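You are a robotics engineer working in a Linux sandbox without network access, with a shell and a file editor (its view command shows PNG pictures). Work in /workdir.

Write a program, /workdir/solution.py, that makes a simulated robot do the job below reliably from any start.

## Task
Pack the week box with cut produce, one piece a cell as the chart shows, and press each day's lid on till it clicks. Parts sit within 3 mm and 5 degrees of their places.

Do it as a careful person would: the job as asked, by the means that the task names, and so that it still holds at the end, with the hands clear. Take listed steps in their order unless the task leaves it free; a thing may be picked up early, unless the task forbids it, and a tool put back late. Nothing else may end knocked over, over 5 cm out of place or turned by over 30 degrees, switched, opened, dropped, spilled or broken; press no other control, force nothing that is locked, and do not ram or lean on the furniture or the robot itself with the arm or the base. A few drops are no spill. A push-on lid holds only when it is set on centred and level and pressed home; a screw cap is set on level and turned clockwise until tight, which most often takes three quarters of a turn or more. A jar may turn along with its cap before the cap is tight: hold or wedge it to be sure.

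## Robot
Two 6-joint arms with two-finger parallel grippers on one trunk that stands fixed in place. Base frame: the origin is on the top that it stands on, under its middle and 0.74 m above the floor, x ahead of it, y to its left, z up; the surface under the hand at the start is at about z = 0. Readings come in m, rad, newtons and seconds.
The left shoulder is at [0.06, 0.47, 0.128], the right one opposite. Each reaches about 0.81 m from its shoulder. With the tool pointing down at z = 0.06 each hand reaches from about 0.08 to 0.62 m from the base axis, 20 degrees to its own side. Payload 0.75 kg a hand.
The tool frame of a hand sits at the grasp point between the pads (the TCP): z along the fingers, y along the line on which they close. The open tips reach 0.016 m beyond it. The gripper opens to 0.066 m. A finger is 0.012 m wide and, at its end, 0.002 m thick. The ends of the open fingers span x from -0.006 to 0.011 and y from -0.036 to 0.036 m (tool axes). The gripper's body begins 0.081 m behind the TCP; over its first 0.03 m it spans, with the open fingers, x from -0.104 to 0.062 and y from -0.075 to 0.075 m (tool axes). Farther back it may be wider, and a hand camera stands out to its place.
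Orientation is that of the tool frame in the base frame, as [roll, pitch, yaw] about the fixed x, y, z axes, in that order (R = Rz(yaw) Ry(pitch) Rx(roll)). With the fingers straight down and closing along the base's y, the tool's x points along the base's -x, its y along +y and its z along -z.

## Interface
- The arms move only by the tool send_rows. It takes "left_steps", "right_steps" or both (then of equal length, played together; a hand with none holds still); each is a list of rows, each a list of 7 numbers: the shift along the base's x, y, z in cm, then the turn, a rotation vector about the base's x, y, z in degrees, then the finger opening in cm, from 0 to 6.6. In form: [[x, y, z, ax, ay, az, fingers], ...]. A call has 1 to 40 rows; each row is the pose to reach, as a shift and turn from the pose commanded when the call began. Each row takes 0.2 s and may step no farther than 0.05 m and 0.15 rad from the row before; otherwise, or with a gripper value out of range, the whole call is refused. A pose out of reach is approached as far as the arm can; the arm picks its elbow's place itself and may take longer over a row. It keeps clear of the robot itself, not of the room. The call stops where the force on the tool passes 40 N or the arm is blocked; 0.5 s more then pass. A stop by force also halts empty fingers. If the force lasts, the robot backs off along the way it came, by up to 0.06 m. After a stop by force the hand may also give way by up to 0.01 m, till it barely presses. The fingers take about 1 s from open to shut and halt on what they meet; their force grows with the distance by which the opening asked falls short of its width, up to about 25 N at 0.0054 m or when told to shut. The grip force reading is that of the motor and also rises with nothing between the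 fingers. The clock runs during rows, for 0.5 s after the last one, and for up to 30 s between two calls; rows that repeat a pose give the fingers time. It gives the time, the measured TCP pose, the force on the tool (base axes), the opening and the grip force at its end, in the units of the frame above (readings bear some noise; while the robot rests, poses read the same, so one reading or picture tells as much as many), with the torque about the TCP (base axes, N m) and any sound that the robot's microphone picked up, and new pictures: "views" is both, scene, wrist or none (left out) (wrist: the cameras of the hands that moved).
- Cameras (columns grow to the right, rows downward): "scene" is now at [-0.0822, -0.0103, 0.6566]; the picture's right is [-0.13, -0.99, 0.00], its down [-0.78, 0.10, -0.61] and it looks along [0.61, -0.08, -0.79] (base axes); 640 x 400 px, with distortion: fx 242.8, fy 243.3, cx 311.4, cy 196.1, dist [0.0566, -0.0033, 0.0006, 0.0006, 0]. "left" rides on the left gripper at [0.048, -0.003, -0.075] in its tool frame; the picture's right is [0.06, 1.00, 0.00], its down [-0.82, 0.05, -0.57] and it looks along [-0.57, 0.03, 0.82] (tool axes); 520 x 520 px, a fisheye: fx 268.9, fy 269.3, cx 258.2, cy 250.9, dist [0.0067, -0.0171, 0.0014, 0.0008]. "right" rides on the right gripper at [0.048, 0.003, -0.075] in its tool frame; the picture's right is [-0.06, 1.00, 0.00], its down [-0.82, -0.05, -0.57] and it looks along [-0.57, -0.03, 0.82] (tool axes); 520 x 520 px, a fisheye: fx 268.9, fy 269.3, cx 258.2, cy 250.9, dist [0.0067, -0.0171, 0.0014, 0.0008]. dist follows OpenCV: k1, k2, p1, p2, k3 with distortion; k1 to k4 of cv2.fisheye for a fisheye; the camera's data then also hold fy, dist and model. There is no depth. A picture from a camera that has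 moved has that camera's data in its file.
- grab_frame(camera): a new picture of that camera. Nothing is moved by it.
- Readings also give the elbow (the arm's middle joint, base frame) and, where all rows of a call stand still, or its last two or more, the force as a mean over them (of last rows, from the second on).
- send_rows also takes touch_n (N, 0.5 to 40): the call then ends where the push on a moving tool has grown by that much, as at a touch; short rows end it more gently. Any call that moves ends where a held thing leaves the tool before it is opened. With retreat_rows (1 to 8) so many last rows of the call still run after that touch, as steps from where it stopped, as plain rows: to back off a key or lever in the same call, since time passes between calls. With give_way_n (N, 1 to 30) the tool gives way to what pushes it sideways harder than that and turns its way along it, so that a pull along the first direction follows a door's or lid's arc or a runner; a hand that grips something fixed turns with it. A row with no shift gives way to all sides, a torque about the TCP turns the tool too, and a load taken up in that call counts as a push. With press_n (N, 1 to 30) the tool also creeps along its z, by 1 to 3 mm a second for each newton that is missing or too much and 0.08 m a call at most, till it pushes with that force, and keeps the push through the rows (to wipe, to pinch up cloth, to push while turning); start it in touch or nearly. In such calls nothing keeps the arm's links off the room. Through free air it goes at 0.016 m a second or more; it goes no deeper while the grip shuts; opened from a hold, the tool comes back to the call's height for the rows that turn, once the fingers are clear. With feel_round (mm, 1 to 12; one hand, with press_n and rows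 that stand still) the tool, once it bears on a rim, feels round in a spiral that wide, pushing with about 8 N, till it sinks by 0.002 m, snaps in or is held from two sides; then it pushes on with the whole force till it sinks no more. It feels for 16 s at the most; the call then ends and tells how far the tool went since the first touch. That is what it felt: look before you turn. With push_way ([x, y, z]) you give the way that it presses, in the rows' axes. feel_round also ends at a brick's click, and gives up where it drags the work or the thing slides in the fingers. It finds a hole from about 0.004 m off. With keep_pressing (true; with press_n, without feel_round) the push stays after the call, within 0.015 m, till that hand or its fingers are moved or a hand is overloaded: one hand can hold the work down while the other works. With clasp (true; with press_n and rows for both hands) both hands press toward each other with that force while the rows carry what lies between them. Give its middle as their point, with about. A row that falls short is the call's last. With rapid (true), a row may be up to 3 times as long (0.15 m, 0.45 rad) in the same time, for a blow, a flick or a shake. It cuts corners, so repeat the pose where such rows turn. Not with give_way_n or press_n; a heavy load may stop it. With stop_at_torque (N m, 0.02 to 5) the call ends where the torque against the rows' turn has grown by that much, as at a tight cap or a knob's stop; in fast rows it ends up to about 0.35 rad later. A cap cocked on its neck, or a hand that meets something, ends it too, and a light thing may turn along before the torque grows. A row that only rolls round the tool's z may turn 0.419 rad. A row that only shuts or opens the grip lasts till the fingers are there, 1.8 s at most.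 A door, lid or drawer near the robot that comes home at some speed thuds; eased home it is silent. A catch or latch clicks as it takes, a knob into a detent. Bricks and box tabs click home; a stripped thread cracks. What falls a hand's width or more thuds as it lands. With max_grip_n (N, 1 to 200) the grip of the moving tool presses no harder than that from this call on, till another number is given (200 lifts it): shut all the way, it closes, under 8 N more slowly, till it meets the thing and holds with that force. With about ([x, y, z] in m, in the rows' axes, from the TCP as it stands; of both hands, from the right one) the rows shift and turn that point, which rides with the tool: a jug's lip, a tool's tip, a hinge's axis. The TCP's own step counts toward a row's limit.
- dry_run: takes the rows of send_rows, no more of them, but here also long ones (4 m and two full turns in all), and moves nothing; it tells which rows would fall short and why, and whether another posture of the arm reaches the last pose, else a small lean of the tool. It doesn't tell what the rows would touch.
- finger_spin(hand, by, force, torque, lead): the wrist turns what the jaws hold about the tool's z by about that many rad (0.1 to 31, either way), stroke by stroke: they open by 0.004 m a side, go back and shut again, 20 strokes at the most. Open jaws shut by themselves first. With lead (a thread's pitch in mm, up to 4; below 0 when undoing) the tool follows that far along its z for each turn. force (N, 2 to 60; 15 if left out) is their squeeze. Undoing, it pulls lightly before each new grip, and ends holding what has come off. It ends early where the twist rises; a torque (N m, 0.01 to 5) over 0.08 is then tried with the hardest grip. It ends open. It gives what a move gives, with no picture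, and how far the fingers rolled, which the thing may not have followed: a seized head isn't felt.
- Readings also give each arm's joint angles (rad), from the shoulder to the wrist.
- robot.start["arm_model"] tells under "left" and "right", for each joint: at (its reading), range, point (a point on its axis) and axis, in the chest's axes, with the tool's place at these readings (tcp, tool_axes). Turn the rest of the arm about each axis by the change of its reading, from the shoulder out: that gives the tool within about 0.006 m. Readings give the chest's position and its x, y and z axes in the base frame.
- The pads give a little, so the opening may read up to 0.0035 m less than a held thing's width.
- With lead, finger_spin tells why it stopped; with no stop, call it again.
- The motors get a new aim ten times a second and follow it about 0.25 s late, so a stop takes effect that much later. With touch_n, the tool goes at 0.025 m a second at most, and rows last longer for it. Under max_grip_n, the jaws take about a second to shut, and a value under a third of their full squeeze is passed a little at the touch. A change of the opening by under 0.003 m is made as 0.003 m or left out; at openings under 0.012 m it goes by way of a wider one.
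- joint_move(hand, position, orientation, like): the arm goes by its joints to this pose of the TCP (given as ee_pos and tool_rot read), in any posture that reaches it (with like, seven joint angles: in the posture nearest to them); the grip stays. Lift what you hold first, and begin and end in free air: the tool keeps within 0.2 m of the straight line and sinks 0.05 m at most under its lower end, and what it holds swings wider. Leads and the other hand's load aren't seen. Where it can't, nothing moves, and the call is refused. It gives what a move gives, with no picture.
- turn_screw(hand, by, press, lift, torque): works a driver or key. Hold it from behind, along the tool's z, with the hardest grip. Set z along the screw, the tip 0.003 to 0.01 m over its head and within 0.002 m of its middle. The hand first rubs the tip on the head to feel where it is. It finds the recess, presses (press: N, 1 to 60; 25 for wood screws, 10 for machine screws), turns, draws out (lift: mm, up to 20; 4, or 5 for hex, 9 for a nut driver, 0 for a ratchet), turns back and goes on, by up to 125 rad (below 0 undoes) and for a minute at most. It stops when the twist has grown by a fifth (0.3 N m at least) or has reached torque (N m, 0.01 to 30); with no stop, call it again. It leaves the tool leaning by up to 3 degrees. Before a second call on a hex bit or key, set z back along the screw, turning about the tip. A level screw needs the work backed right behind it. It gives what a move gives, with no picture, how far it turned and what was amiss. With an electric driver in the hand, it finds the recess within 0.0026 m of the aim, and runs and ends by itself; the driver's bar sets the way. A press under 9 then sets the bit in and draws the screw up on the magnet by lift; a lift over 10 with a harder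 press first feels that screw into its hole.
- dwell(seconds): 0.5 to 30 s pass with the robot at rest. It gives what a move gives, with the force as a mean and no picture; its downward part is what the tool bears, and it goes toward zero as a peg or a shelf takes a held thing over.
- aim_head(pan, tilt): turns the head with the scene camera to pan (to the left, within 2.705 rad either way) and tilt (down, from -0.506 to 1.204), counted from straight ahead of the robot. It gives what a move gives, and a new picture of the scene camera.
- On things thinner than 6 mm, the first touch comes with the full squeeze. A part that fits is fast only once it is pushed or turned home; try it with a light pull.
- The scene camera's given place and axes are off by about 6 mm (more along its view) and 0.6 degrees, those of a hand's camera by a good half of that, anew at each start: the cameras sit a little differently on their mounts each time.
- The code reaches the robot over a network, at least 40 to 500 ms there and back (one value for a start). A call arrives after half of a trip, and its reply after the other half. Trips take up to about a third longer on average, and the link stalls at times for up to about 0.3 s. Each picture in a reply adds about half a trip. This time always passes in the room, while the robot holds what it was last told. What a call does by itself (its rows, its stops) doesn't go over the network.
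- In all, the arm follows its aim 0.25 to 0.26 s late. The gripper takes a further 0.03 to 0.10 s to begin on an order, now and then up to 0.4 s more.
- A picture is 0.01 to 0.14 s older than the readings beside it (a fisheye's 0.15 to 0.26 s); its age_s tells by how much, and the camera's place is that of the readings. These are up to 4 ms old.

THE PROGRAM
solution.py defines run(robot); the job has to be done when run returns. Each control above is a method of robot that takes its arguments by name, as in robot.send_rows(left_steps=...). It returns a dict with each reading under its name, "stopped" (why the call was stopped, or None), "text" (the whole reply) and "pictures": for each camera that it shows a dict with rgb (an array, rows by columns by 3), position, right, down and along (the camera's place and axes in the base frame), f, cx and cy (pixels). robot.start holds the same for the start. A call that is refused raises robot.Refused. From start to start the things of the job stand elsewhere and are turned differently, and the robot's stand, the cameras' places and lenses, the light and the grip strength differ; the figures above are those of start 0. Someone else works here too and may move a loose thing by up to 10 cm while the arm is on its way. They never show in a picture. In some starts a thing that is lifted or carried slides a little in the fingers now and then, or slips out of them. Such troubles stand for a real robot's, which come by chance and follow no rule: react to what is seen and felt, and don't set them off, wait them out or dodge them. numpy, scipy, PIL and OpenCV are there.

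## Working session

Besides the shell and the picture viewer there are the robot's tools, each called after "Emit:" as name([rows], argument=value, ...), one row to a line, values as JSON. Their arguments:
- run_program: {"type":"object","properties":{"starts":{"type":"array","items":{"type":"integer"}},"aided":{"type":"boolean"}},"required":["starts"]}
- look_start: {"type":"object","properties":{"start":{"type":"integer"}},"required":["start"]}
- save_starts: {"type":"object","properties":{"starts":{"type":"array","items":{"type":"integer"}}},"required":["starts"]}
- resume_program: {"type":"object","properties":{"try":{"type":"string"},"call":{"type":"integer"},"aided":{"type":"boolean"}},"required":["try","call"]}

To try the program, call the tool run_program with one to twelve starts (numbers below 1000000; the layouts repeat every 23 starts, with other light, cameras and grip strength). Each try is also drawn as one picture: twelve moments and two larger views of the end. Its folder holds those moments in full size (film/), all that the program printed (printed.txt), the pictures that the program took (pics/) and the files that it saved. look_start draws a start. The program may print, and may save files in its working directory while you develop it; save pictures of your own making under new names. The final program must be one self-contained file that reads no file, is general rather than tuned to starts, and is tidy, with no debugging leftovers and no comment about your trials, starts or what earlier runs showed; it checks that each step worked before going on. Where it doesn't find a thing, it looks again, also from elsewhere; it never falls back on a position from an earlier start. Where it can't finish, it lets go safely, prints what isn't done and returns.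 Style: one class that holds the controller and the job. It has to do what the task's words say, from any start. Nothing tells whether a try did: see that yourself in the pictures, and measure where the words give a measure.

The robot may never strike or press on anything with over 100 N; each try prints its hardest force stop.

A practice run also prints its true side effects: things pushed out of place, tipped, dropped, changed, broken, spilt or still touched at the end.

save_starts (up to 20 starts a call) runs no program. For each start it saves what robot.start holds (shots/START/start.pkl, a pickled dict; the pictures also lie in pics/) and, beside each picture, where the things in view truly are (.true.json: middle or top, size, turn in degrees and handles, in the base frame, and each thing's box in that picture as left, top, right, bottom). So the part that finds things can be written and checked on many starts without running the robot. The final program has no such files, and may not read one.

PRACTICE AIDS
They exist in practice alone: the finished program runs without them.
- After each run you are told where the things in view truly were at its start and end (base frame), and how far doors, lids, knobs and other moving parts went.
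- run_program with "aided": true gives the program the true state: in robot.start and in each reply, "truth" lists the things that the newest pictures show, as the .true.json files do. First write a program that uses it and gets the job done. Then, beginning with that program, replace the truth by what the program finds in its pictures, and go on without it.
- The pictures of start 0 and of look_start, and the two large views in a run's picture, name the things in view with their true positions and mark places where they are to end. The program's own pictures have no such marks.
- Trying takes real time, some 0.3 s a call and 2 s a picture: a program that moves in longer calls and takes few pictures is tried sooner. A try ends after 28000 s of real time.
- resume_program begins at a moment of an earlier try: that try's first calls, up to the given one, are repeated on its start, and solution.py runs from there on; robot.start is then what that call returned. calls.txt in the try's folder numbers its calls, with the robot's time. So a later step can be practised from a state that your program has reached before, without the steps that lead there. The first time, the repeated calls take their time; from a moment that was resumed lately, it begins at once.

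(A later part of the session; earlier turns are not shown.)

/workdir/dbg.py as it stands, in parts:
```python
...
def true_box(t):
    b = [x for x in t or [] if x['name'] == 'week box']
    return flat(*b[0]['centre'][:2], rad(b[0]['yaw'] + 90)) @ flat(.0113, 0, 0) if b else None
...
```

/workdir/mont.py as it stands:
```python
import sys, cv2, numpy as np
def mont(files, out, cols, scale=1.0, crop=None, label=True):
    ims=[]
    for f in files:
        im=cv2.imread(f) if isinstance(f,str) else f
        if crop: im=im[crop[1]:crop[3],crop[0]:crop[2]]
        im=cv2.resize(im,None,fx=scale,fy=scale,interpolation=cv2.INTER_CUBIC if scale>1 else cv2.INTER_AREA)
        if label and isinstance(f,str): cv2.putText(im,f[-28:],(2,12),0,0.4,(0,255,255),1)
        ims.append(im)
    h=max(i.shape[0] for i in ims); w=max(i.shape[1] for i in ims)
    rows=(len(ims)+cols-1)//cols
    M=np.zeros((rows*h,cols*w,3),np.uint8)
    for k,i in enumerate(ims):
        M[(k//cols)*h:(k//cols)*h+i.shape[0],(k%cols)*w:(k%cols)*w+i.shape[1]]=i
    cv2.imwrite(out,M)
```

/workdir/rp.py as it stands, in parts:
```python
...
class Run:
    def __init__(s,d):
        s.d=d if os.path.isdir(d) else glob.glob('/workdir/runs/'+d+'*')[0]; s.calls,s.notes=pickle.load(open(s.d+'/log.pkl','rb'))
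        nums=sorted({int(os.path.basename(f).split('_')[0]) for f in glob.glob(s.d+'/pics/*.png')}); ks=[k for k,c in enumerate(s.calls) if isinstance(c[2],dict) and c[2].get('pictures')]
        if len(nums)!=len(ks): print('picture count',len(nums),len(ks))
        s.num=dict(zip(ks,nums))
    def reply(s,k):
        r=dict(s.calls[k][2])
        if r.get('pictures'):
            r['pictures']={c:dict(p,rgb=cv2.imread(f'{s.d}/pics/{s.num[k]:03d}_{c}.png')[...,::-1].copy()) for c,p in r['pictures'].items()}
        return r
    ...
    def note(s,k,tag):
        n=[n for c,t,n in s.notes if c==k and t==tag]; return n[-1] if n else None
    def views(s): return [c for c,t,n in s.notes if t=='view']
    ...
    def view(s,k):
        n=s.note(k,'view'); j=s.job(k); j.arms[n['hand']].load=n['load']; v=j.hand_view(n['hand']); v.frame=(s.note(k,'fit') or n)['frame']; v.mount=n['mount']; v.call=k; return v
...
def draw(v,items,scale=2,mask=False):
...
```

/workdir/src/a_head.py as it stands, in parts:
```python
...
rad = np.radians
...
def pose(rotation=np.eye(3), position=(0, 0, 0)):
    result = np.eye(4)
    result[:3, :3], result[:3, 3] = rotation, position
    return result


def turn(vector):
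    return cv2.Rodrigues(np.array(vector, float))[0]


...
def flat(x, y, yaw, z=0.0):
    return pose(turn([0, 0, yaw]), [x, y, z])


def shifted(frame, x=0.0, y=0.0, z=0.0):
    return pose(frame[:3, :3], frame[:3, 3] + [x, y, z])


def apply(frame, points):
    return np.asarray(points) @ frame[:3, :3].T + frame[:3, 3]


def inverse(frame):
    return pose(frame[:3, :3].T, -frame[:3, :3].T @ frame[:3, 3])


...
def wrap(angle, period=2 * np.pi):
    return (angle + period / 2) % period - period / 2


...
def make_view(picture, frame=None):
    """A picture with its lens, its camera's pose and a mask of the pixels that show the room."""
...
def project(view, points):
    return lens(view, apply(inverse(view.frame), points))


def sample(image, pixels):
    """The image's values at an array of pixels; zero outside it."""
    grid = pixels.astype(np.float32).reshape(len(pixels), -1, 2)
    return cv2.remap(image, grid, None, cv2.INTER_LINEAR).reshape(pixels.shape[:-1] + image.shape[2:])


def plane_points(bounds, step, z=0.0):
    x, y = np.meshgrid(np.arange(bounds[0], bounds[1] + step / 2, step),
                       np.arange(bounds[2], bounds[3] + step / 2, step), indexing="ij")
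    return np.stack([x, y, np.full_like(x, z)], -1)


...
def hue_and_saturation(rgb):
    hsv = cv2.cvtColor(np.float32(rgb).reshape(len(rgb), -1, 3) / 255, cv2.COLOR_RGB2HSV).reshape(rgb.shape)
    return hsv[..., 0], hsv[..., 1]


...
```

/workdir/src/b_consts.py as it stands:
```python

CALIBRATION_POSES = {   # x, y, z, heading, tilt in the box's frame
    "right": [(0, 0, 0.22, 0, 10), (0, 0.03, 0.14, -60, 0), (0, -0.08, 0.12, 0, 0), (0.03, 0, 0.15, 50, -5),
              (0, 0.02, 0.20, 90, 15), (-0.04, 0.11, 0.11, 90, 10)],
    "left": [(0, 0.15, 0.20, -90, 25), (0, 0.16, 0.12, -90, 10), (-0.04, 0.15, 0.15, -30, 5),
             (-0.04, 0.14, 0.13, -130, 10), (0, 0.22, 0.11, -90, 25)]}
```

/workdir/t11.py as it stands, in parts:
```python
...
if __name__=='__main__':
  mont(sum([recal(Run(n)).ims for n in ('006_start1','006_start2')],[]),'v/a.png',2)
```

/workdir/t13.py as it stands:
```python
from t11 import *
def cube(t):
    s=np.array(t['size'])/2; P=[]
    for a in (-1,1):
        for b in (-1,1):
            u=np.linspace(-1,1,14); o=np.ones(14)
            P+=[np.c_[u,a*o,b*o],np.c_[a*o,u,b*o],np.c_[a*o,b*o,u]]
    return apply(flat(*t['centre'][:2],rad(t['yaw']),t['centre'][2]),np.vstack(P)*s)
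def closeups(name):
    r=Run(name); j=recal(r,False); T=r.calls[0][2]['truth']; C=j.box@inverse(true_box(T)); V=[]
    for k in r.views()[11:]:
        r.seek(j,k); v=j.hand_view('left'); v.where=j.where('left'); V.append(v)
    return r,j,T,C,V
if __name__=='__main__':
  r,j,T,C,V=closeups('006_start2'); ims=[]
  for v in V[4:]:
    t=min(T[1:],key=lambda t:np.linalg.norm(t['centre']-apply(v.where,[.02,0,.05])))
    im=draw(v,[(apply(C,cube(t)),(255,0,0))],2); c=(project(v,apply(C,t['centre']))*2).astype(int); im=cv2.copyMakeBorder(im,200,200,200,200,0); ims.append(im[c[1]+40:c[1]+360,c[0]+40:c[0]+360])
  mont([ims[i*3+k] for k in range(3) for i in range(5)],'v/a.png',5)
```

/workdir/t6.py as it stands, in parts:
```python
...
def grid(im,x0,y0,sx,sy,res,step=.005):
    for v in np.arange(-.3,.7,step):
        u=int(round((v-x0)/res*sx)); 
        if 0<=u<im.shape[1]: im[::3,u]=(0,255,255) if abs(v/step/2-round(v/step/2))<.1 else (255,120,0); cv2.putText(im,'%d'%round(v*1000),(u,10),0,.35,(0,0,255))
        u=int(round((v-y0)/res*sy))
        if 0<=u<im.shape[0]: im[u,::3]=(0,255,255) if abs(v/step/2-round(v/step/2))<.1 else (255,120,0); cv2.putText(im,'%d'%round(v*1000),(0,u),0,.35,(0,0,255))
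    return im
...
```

View /workdir/v/a.png

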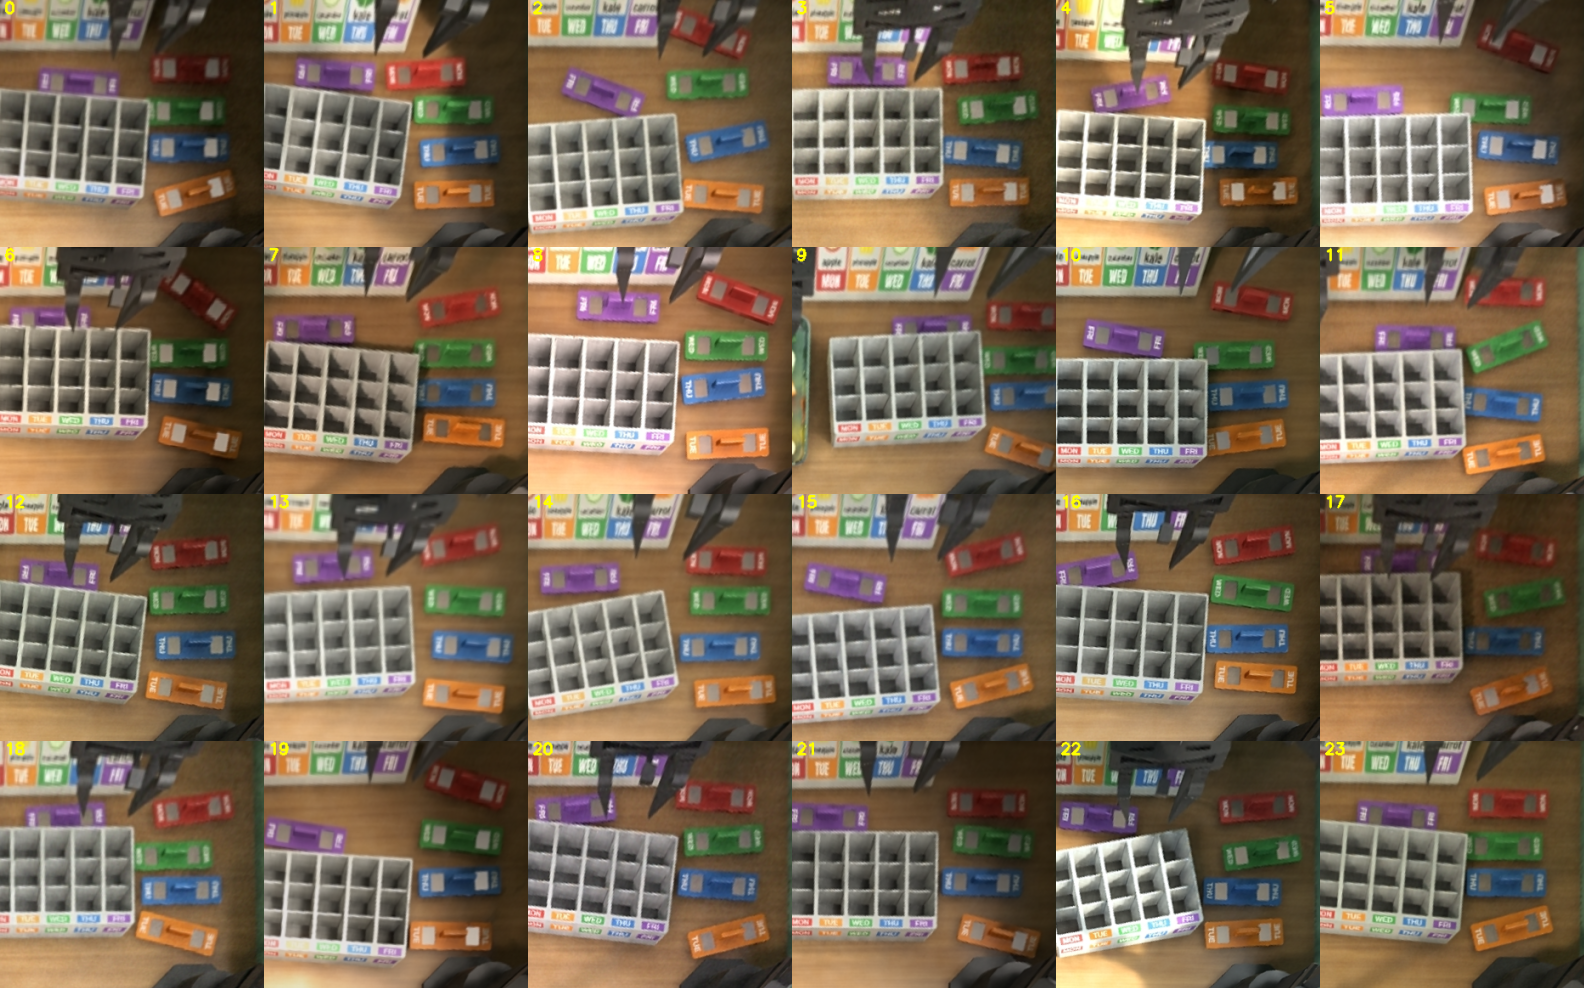

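```bash
cd /workdir && cat > t16.py <<'EOF'
from rp import *
ims=[]
for n in ('006_start1','006_start2','008_start4','008_start5'):
    r=Run(n); ims.append(r.reply(3)['pictures']['scene']['rgb'][...,::-1].copy())
mont(ims,'v/a.png',2,1.25)
r=Run('008_start4'); mont([r.view(k).rgb[...,::-1].copy() for k in r.views()[:6]],'v/b.png',3)
EOF
python3 t16.py
```

```text
(no output)
```

View /workdir/v/a.png

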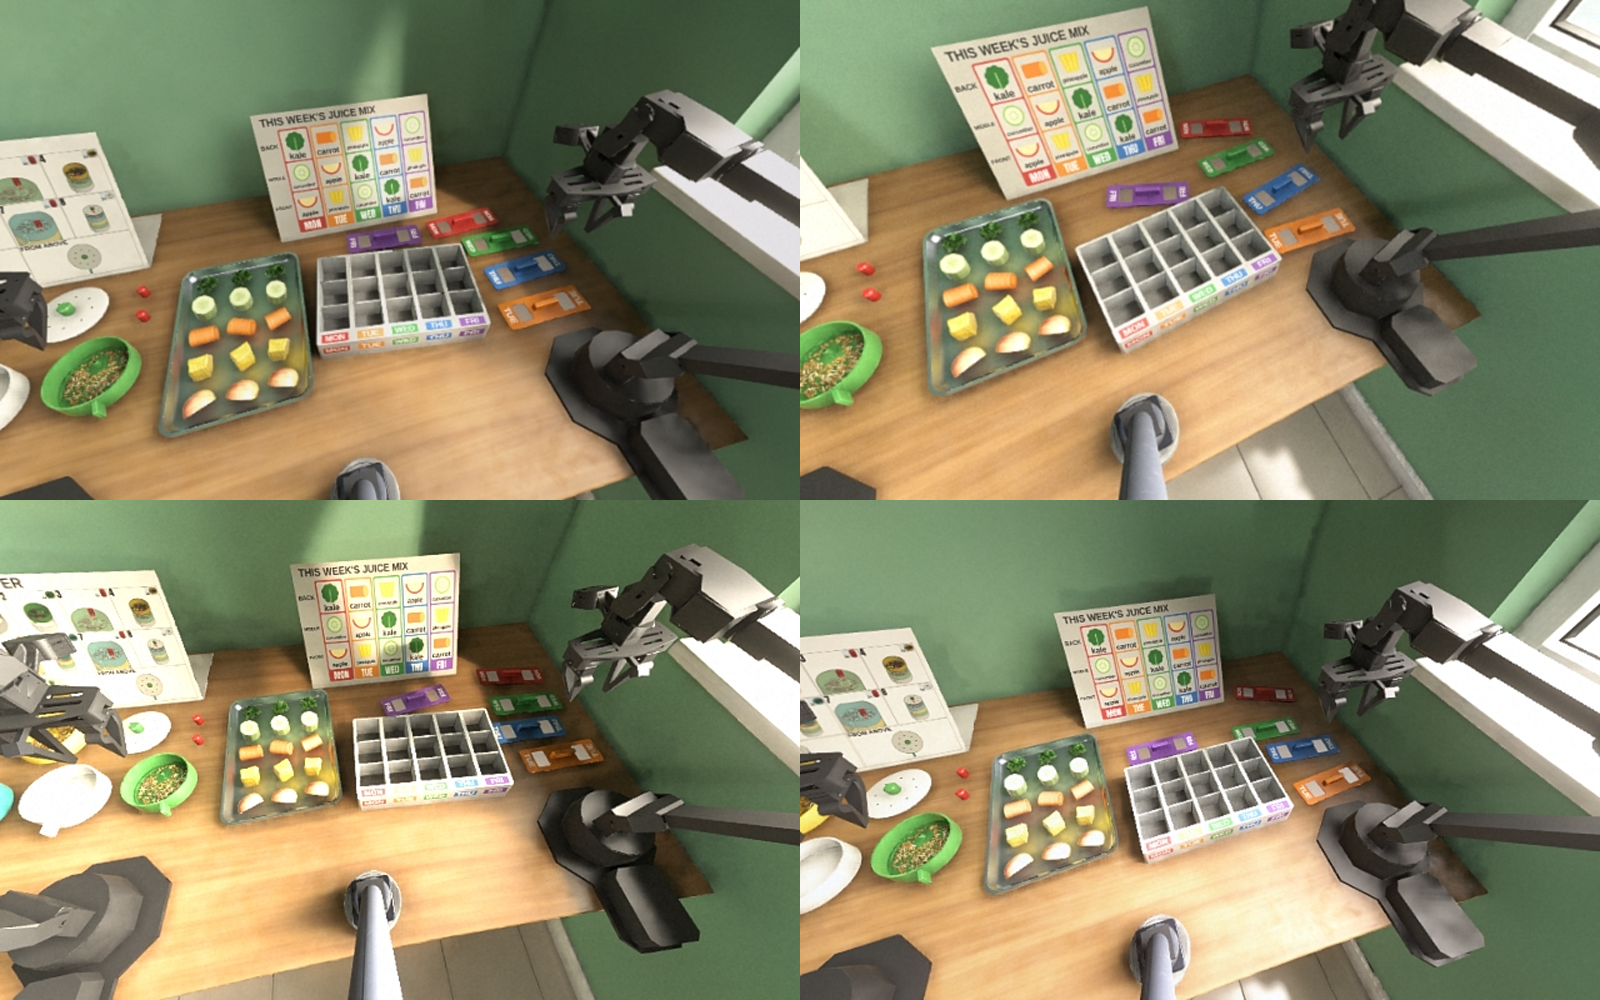

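View /workdir/v/b.png

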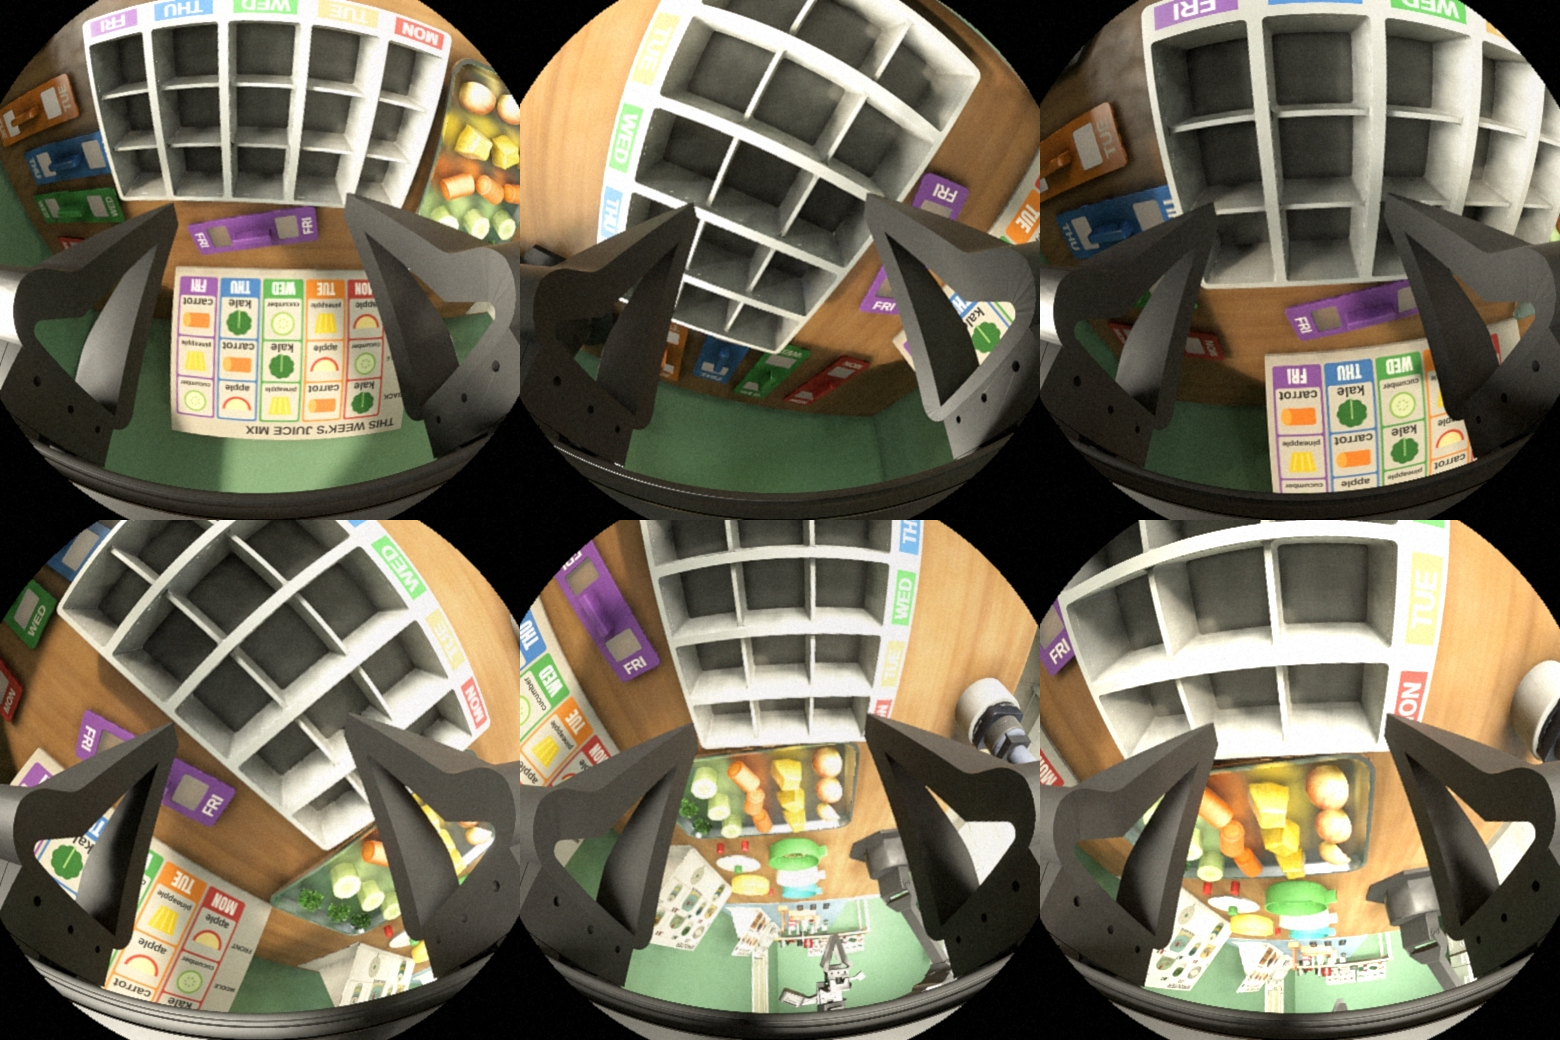

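```bash
cd /workdir && cat > t17.py <<'EOF'
from rp import *
from scipy.optimize import least_squares
def cf(x,y,yaw,lean): return flat(x,y,yaw)@pose(turn([0,lean-np.pi/2,0]))
r=Run('008_start4'); vs=[r.view(r.views()[0]),make_view(r.reply(3)['pictures']['scene'])]
def P(p): return apply(cf(*p[:4]),[[p[5],p[4]/2,0],[p[5],-p[4]/2,0],[0,-p[4]/2,0],[0,p[4]/2,0]])
ims=[]
for n,C,o in (('006_start1',[(250,116),(428,93),(436,213),(283,242)],(0,0)),('006_start2',[(930,47),(1148,7),(1179,148),(1008,201)],(800,0)),('008_start4',[(290,565),(460,553),(460,676),(313,690)],(0,500)),('008_start5',[(1054,613),(1220,592),(1223,703),(1085,727)],(800,500))):
    r=Run(n); v=make_view(r.reply(3)['pictures']['scene']); C=(np.array(C)-o+.5)/1.25-.5
    s=least_squares(lambda p:(project(v,P(p))-C).ravel(),[.55,-.15,0,.3,.35,.25]); print(s.x,np.degrees(s.x[2:4]),abs(s.fun).max())
    G=plane_points((-.01,.29,-.2,.2),.0005)[::-1,::-1]; im=sample(v.rgb,project(v,apply(cf(*s.x[:4]),G)))[...,::-1].copy()
    for u in range(0,800,40): im[::5,u]=(255,0,0); cv2.putText(im,str(200-u//2),(u,10),0,.35,(0,0,255))
    for u in range(20,600,40): im[u,::5]=(255,0,0); cv2.putText(im,str(290-u//2),(0,u),0,.35,(0,0,255))
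    ims.append(im)
mont(ims,'v/a.png',2)
EOF
python3 t17.py
```

```text
[ 0.567  -0.1251  0.0003  0.4642  0.4127  0.3003] [ 0.0187 26.5955] 0.243509336087115
[ 0.5794 -0.0924 -0.0065  0.517   0.4286  0.3073] [-0.3745 29.6217] 0.9004688310036215
[ 0.5399 -0.1129 -0.0314  0.6464  0.4216  0.302 ] [-1.801  37.0368] 0.4271932433336758
[ 0.5823 -0.1171 -0.0391  0.3982  0.4262  0.3079] [-2.2418 22.8132] 1.1037752616038432
```

View /workdir/v/a.png

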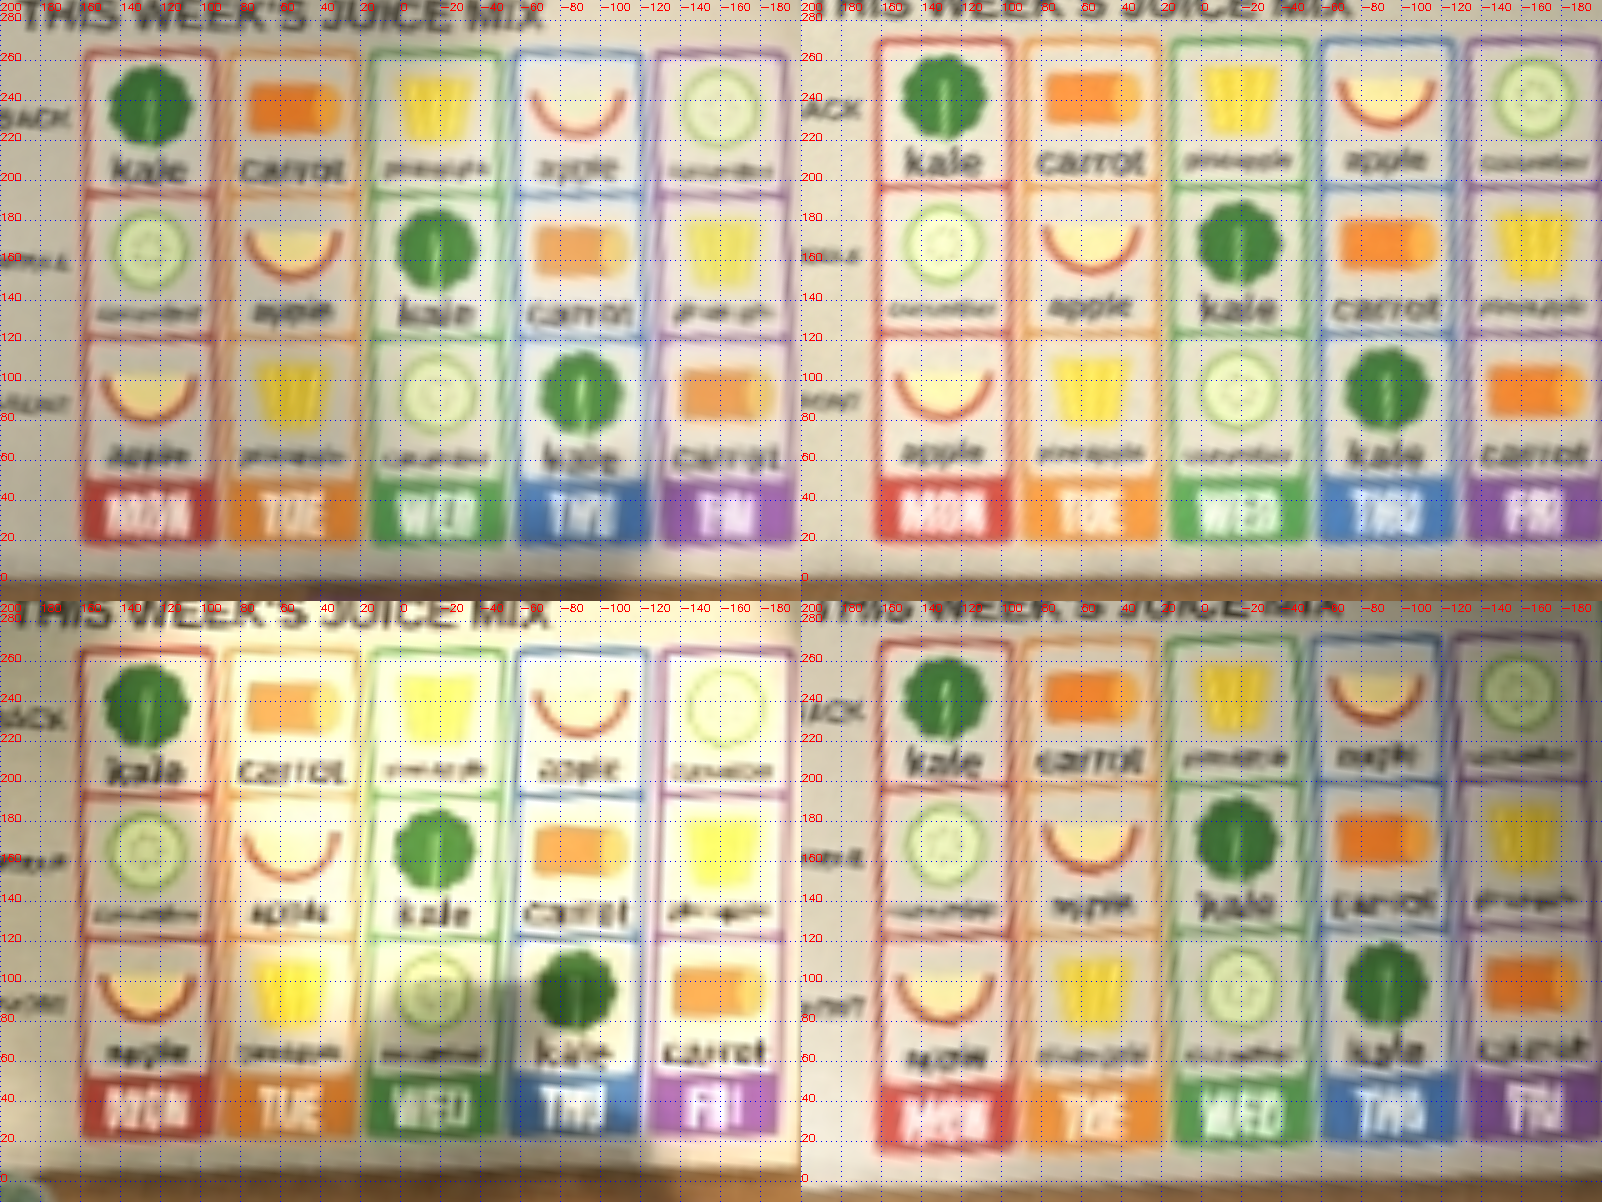

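```bash
cd /workdir && cat > t18.py <<'EOF'
from rp import *
from t13 import cube
ims=[]
r=Run('008_start5'); T=r.calls[0][2]['truth']
for i,k in enumerate(r.views()[11:20]):
    v=r.view(k); n=r.note(k,'view'); C=n['box']@inverse(true_box(T)); t=sorted([t for t in T if t['name'].startswith(('apple','pine','carr')[i//3])],key=lambda t:-t['centre'][1])[0]
    im=draw(v,[(apply(C,cube(t)),(255,0,0))],3); c=(project(v,apply(C,t['centre']))*3).astype(int); im=cv2.copyMakeBorder(im,300,300,300,300,0); ims.append(im[c[1]+80:c[1]+520,c[0]+60:c[0]+540])
mont(ims,'v/a.png',3)
EOF
python3 t18.py
```

```text
(no output)
```

View /workdir/v/a.png

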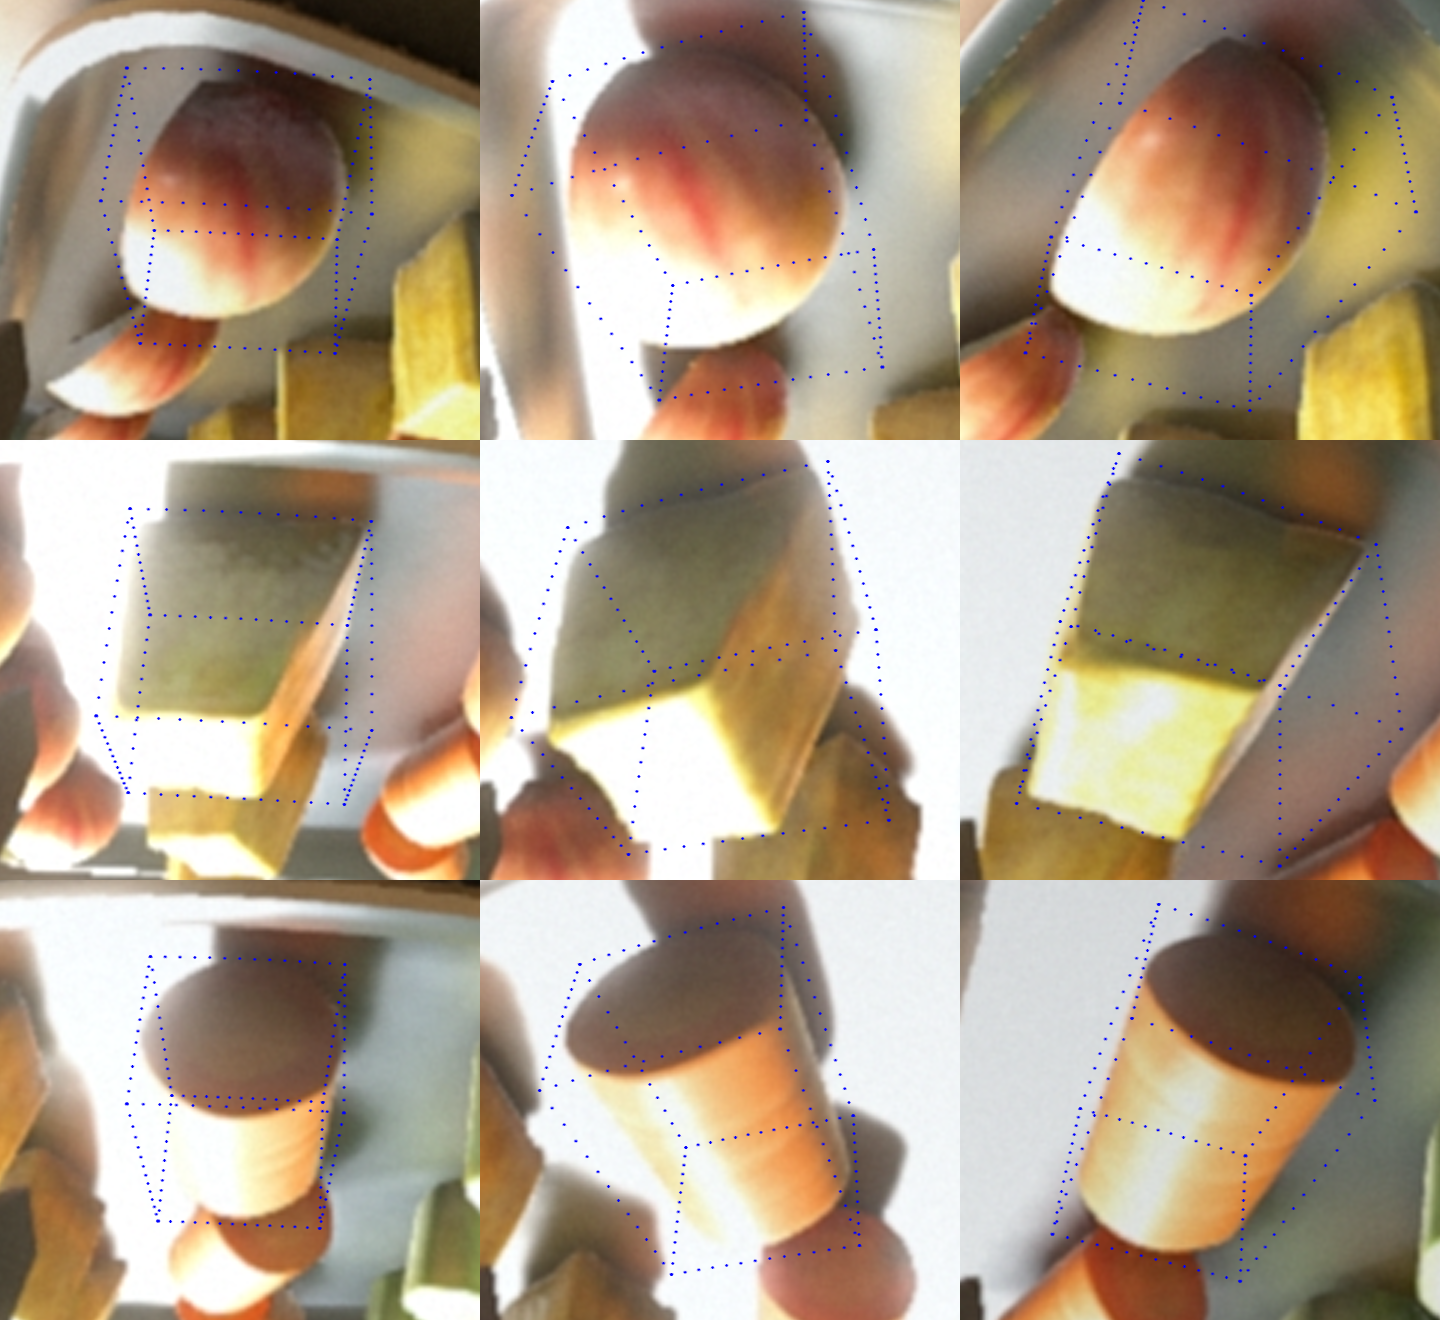

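```bash
cd /workdir && cat > src/b_pieces.py <<'EOF'


# ---------------------------------------------------------------- produce

def piece_shapes():
    """The ways in which the pieces can lie. The fingers close along y; the first way of a kind is its usual one."""
    around = np.linspace(0, 2 * np.pi, 20, endpoint=False)
    along, over = (grid.ravel() for grid in np.meshgrid(np.linspace(0, np.pi, 13), np.linspace(0, 1, 13)))

    def ball(x, y, z, sweep, fullness=1.0):
        radius = np.abs(np.sin(along)) ** fullness
        return np.stack([x * np.cos(along), y * radius * np.cos(over * sweep), z * radius * np.sin(over * sweep)], 1)

    def rod(*ends):
        return np.vstack([np.stack([0 * around + x, r * np.cos(around), r * np.sin(around)], 1) for x, r in ends])

    def lying(kind, points, turned, symmetry, grip_height, held_width=None):
        points = points @ Rotation.from_euler("xyz", turned, degrees=True).as_matrix().T
        low, high = points.min(0), points.max(0)
        return SimpleNamespace(kind=kind, points=points - np.r_[(low + high)[:2] / 2, low[2]], size=high - low,
                               symmetry=symmetry, grip_height=grip_height, usual=held_width is not None,
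                               held_width=held_width)

    apple = ball(0.0265, 0.028, 0.028, rad(116), 0.75)
    carrot = np.maximum(rod((-0.023, 0.0165), (0.023, 0.015)), [-1, -1, -0.0135])
    cucumber = rod((-0.0195, 0.0213), (0.0195, 0.0213))
    pineapple = np.array([(x, y, z) for y in (-0.0178, 0.0178)
                          for x, z in ((-0.0195, 0), (0.0215, 0), (0.004, 0.0405), (-0.0205, 0.039))])
    return [lying("apple", apple, (0, 0, 0), 1, 0.0, 0.0255),
            lying("apple", apple, (-148, 0, 0), 2, 0.008),
            lying("carrot", carrot, (0, 0, 0), 2, 0.008, 0.031),
            lying("carrot", carrot, (0, -90, 0), 0, 0.025),
            lying("cucumber", cucumber, (0, 90, 0), 0, 0.021, 0.040),
            lying("cucumber", cucumber, (0, 0, 90), 2, 0.018),
            lying("kale", ball(0.023, 0.0175, 0.018, 2 * np.pi), (0, 0, 0), 2, 0.013, 0.0335),
            lying("pineapple", pineapple, (0, 0, 0), 1, 0.022, 0.0335),
            lying("pineapple", pineapple, (0, -90, 0), 1, 0.018),
            lying("pineapple", pineapple, (0, 113, 0), 1, 0.018),
            lying("pineapple", pineapple, (90, 0, 0), 1, 0.018),
            lying("pineapple", pineapple, (-90, 0, 0), 1, 0.018)]


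SHAPES = piece_shapes()


def ramp(values, low, high):
    return np.clip((values - low) / (high - low), 0, 1)


def produce_colours(rgb):
    """How much each pixel looks like each kind of piece, from 0 to 1."""
    hue, saturation = hue_and_saturation(rgb)
    hue = wrap(hue - 60, 360) + 60
    return [ramp(hue, a, b) * ramp(hue, d, c) * ramp(saturation, *vivid) for a, b, c, d, vivid in PRODUCE_COLOURS.values()]


def feature_maps(view):
    """Maps of sharp edges by direction, then of each kind's colour, with a border around the picture."""
    if not hasattr(view, "features"):
        image = view.log @ np.float32([[0.5, 0.9, 0.4], [0.5, -0.9, 0.4], [0.5, 0, -0.8]])
        gx, gy = (cv2.Sobel(image, cv2.CV_32F, k, 1 - k, scale=1 / 8) for k in (1, 0))
        xx, xy, yy = ((a * b).sum(2) for a, b in ((gx, gx), (gx, gy), (gy, gy)))
        background = cv2.medianBlur(np.uint8(np.minimum(np.sqrt(xx + yy) * 1000, 255)), 11) / np.float32(1000)
        maps = []
        for angle in np.arange(DIRECTIONS, dtype=np.float32) * np.pi / DIRECTIONS:
            c, s = np.cos(angle), np.sin(angle)
            across = np.maximum(c * c * xx + 2 * c * s * xy + s * s * yy, 0)
            sharp = np.sqrt(across) - np.sqrt(np.maximum(xx + yy - across, 0)) - 0.8 * background
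            maps.append(cv2.GaussianBlur(cv2.dilate(ramp(sharp, 0.004, 0.04), np.ones((3, 3))), (0, 0), 1))
        maps += [cv2.GaussianBlur(colour, (0, 0), 2) for colour in produce_colours(cv2.GaussianBlur(view.rgb, (0, 0), 1))]
        view.features = np.pad(np.float32(np.array(maps) * view.mask), ((0, 0), (BORDER, BORDER), (BORDER, BORDER)))
    return view.features


def piece_template(view, shape, frame):
    """The feature map, pixel and weight of each probe for a piece at this pose."""
    hull = cv2.convexHull(np.float32(project(view, apply(frame, shape.points))))[:, 0]
    hull = np.vstack([hull, hull[:1]])
    way = np.r_[0, np.cumsum(np.linalg.norm(np.diff(hull, axis=0), axis=1))]
    outline = np.stack([np.interp(np.arange(40) / 40 * way[-1], way, hull[:, k]) for k in (0, 1)], 1)
    along = np.roll(outline, -1, 0) - np.roll(outline, 1, 0)
    directions = np.int32(np.round(np.arctan2(along[:, 0], -along[:, 1]) / np.pi * DIRECTIONS)) % DIRECTIONS
    middle = outline.mean(0)
    inner = np.vstack([middle + (outline[::every] - middle) * scale for every, scale in ((2, 0.87), (4, 0.6), (8, 0.3))])
    outer = middle + (outline[::2] - middle) * 1.2
    by_edge = 0.1 if shape.kind == "kale" else 0.6
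    return (np.r_[directions, np.full(55, DIRECTIONS + KINDS.index(shape.kind))], np.vstack([outline, inner, outer]),
            np.repeat(np.float32([by_edge / 40, (1 - by_edge) / 35, -0.6 * (1 - by_edge) / 20]), [40, 35, 20]))


def match_piece(view, shape, frames, reach):
    """The best match of a shape at one of these poses, shifted in their plane by up to reach."""
    middle = np.array([0, 0, shape.size[2] / 2])
    pixels = project(view, apply(frames[0], middle + 0.001 * np.eye(3, k=-1)))
    slopes = (pixels[1:] - pixels[0]).T / 0.001
    radius = np.int32(np.minimum(np.linalg.norm(slopes, axis=1) * reach + 1, 50))
    windows = np.lib.stride_tricks.sliding_window_view(feature_maps(view), 2 * radius[::-1] + 1, axis=(1, 2))
    best = SimpleNamespace(shape=shape, kind=shape.kind, score=-1.0, frame=frames[0])
    for frame in frames:
        maps, probes, weights = piece_template(view, shape, frame)
        corner = np.clip(np.int32(np.round(probes)) + BORDER - radius, 0, np.array(windows.shape[2:0:-1]) - 1)
        scores = np.tensordot(weights, windows[maps, corner[:, 1], corner[:, 0]], 1) - (0 if shape.usual else 0.06)
        if scores.max() > best.score:
            shift = np.array(np.unravel_index(scores.argmax(), scores.shape))[::-1] - radius
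            best.score = scores.max()
            best.frame = shifted(frame, *frames[0][:3, :2] @ np.linalg.solve(slopes, shift))
    return best


def fit_piece(view, shape, place, reach):
    """The best match of a shape that rests within reach of this place."""
    yaws = np.arange(0, 360 / shape.symmetry, 15) if shape.symmetry else [0]
    return match_piece(view, shape, [flat(place[0], place[1], rad(yaw), place[2]) for yaw in yaws], reach)


def refine_piece(view, piece):
    turns = (0, -10, -5, 5, 10) if piece.shape.symmetry else (0,)
    return match_piece(view, piece.shape, [piece.frame @ flat(0, 0, rad(by)) for by in turns], 0.004)


def in_view(view, points):
    return sample(view.mask, project(view, np.reshape(points, (-1, 3)))) > 0.99


def find_pieces(view, places, shapes):
    """The pieces that rest near these places, the clearest first."""
    features, found = feature_maps(view), []
    for place in places[in_view(view, places + [0, 0, 0.02])]:
        probes = np.clip(project(view, place + plane_points((-0.025, 0.025, -0.025, 0.025), 0.005, 0.02)), -BORDER, None)
        for shape in shapes:
            if sample(features[DIRECTIONS + KINDS.index(shape.kind)], probes + BORDER).mean() > 0.05:
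                piece = fit_piece(view, shape, place, 0.022)
                if piece.score > 0.25:
                    found.append(refine_piece(view, piece))
    return distinct([piece for piece in found if piece.score > 0.3])


def distance(a, b):
    return np.linalg.norm(a[:2, 3] - b[:2, 3])


def distinct(pieces):
    """The best of each group of matches that can't all be there."""
    kept = []
    for piece in sorted(pieces, key=lambda each: -each.score):
        if all(distance(piece.frame, other.frame) > 0.033 for other in kept):
            kept.append(piece)
    return kept
EOF
cat >> src/b_consts.py <<'EOF'

# The produce: the hues (degrees) at which each kind's colour begins, is full, fades and ends, and the
# saturations at which it begins and is full.
PRODUCE_COLOURS = {"apple": (-20, -5, 28, 48, (0.12, 0.35)), "carrot": (12, 22, 36, 48, (0.35, 0.6)),
                   "cucumber": (58, 70, 100, 120, (0.04, 0.15)), "kale": (80, 98, 135, 160, (0.25, 0.45)),
                   "pineapple": (34, 44, 60, 72, (0.25, 0.5))}
KINDS = list(PRODUCE_COLOURS)
DIRECTIONS, BORDER = 12, 120        # of the feature maps
TRAY_FLOOR = 0.004
EOF
cat > t19.py <<'EOF'
from rp import *
COL=dict(apple=(0,0,255),carrot=(0,140,255),cucumber=(0,255,0),kale=(255,255,0),pineapple=(255,0,255))
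def drawp(v,P,scale=1.5):
    im=draw(v,[],scale)
    for p in P:
        h=cv2.convexHull(np.float32((project(v,apply(p.frame,p.shape.points))+.5)*scale-.5)); cv2.polylines(im,[np.int32(h*8)],True,COL[p.kind],1,cv2.LINE_AA,3)
        cv2.putText(im,'%.2f'%p.score+('' if p.shape.usual else '*'),tuple(np.int32(h.mean(0)[0]-[14,0])),0,.42,(255,0,0),1,cv2.LINE_AA)
    return im
if __name__=='__main__':
  ims=[]
  for n,i in (('006_start2',11),('006_start2',13),('008_start5',22),('008_start4',20)):
    r=Run(n); v=r.view(r.views()[i]); t=time.time()
    P=find_pieces(v,plane_points((.17,.55,.04,.32),.04,.004).reshape(-1,3),[s for s in SHAPES if s.usual]); print(len(P),time.time()-t)
    ims.append(drawp(v,P))
  mont(ims,'v/a.png',2)
EOF
python3 t19.py
```

```text
28 1.7109606266021729
31 1.479931116104126
16 1.1947197914123535
19 1.2604916095733643
```

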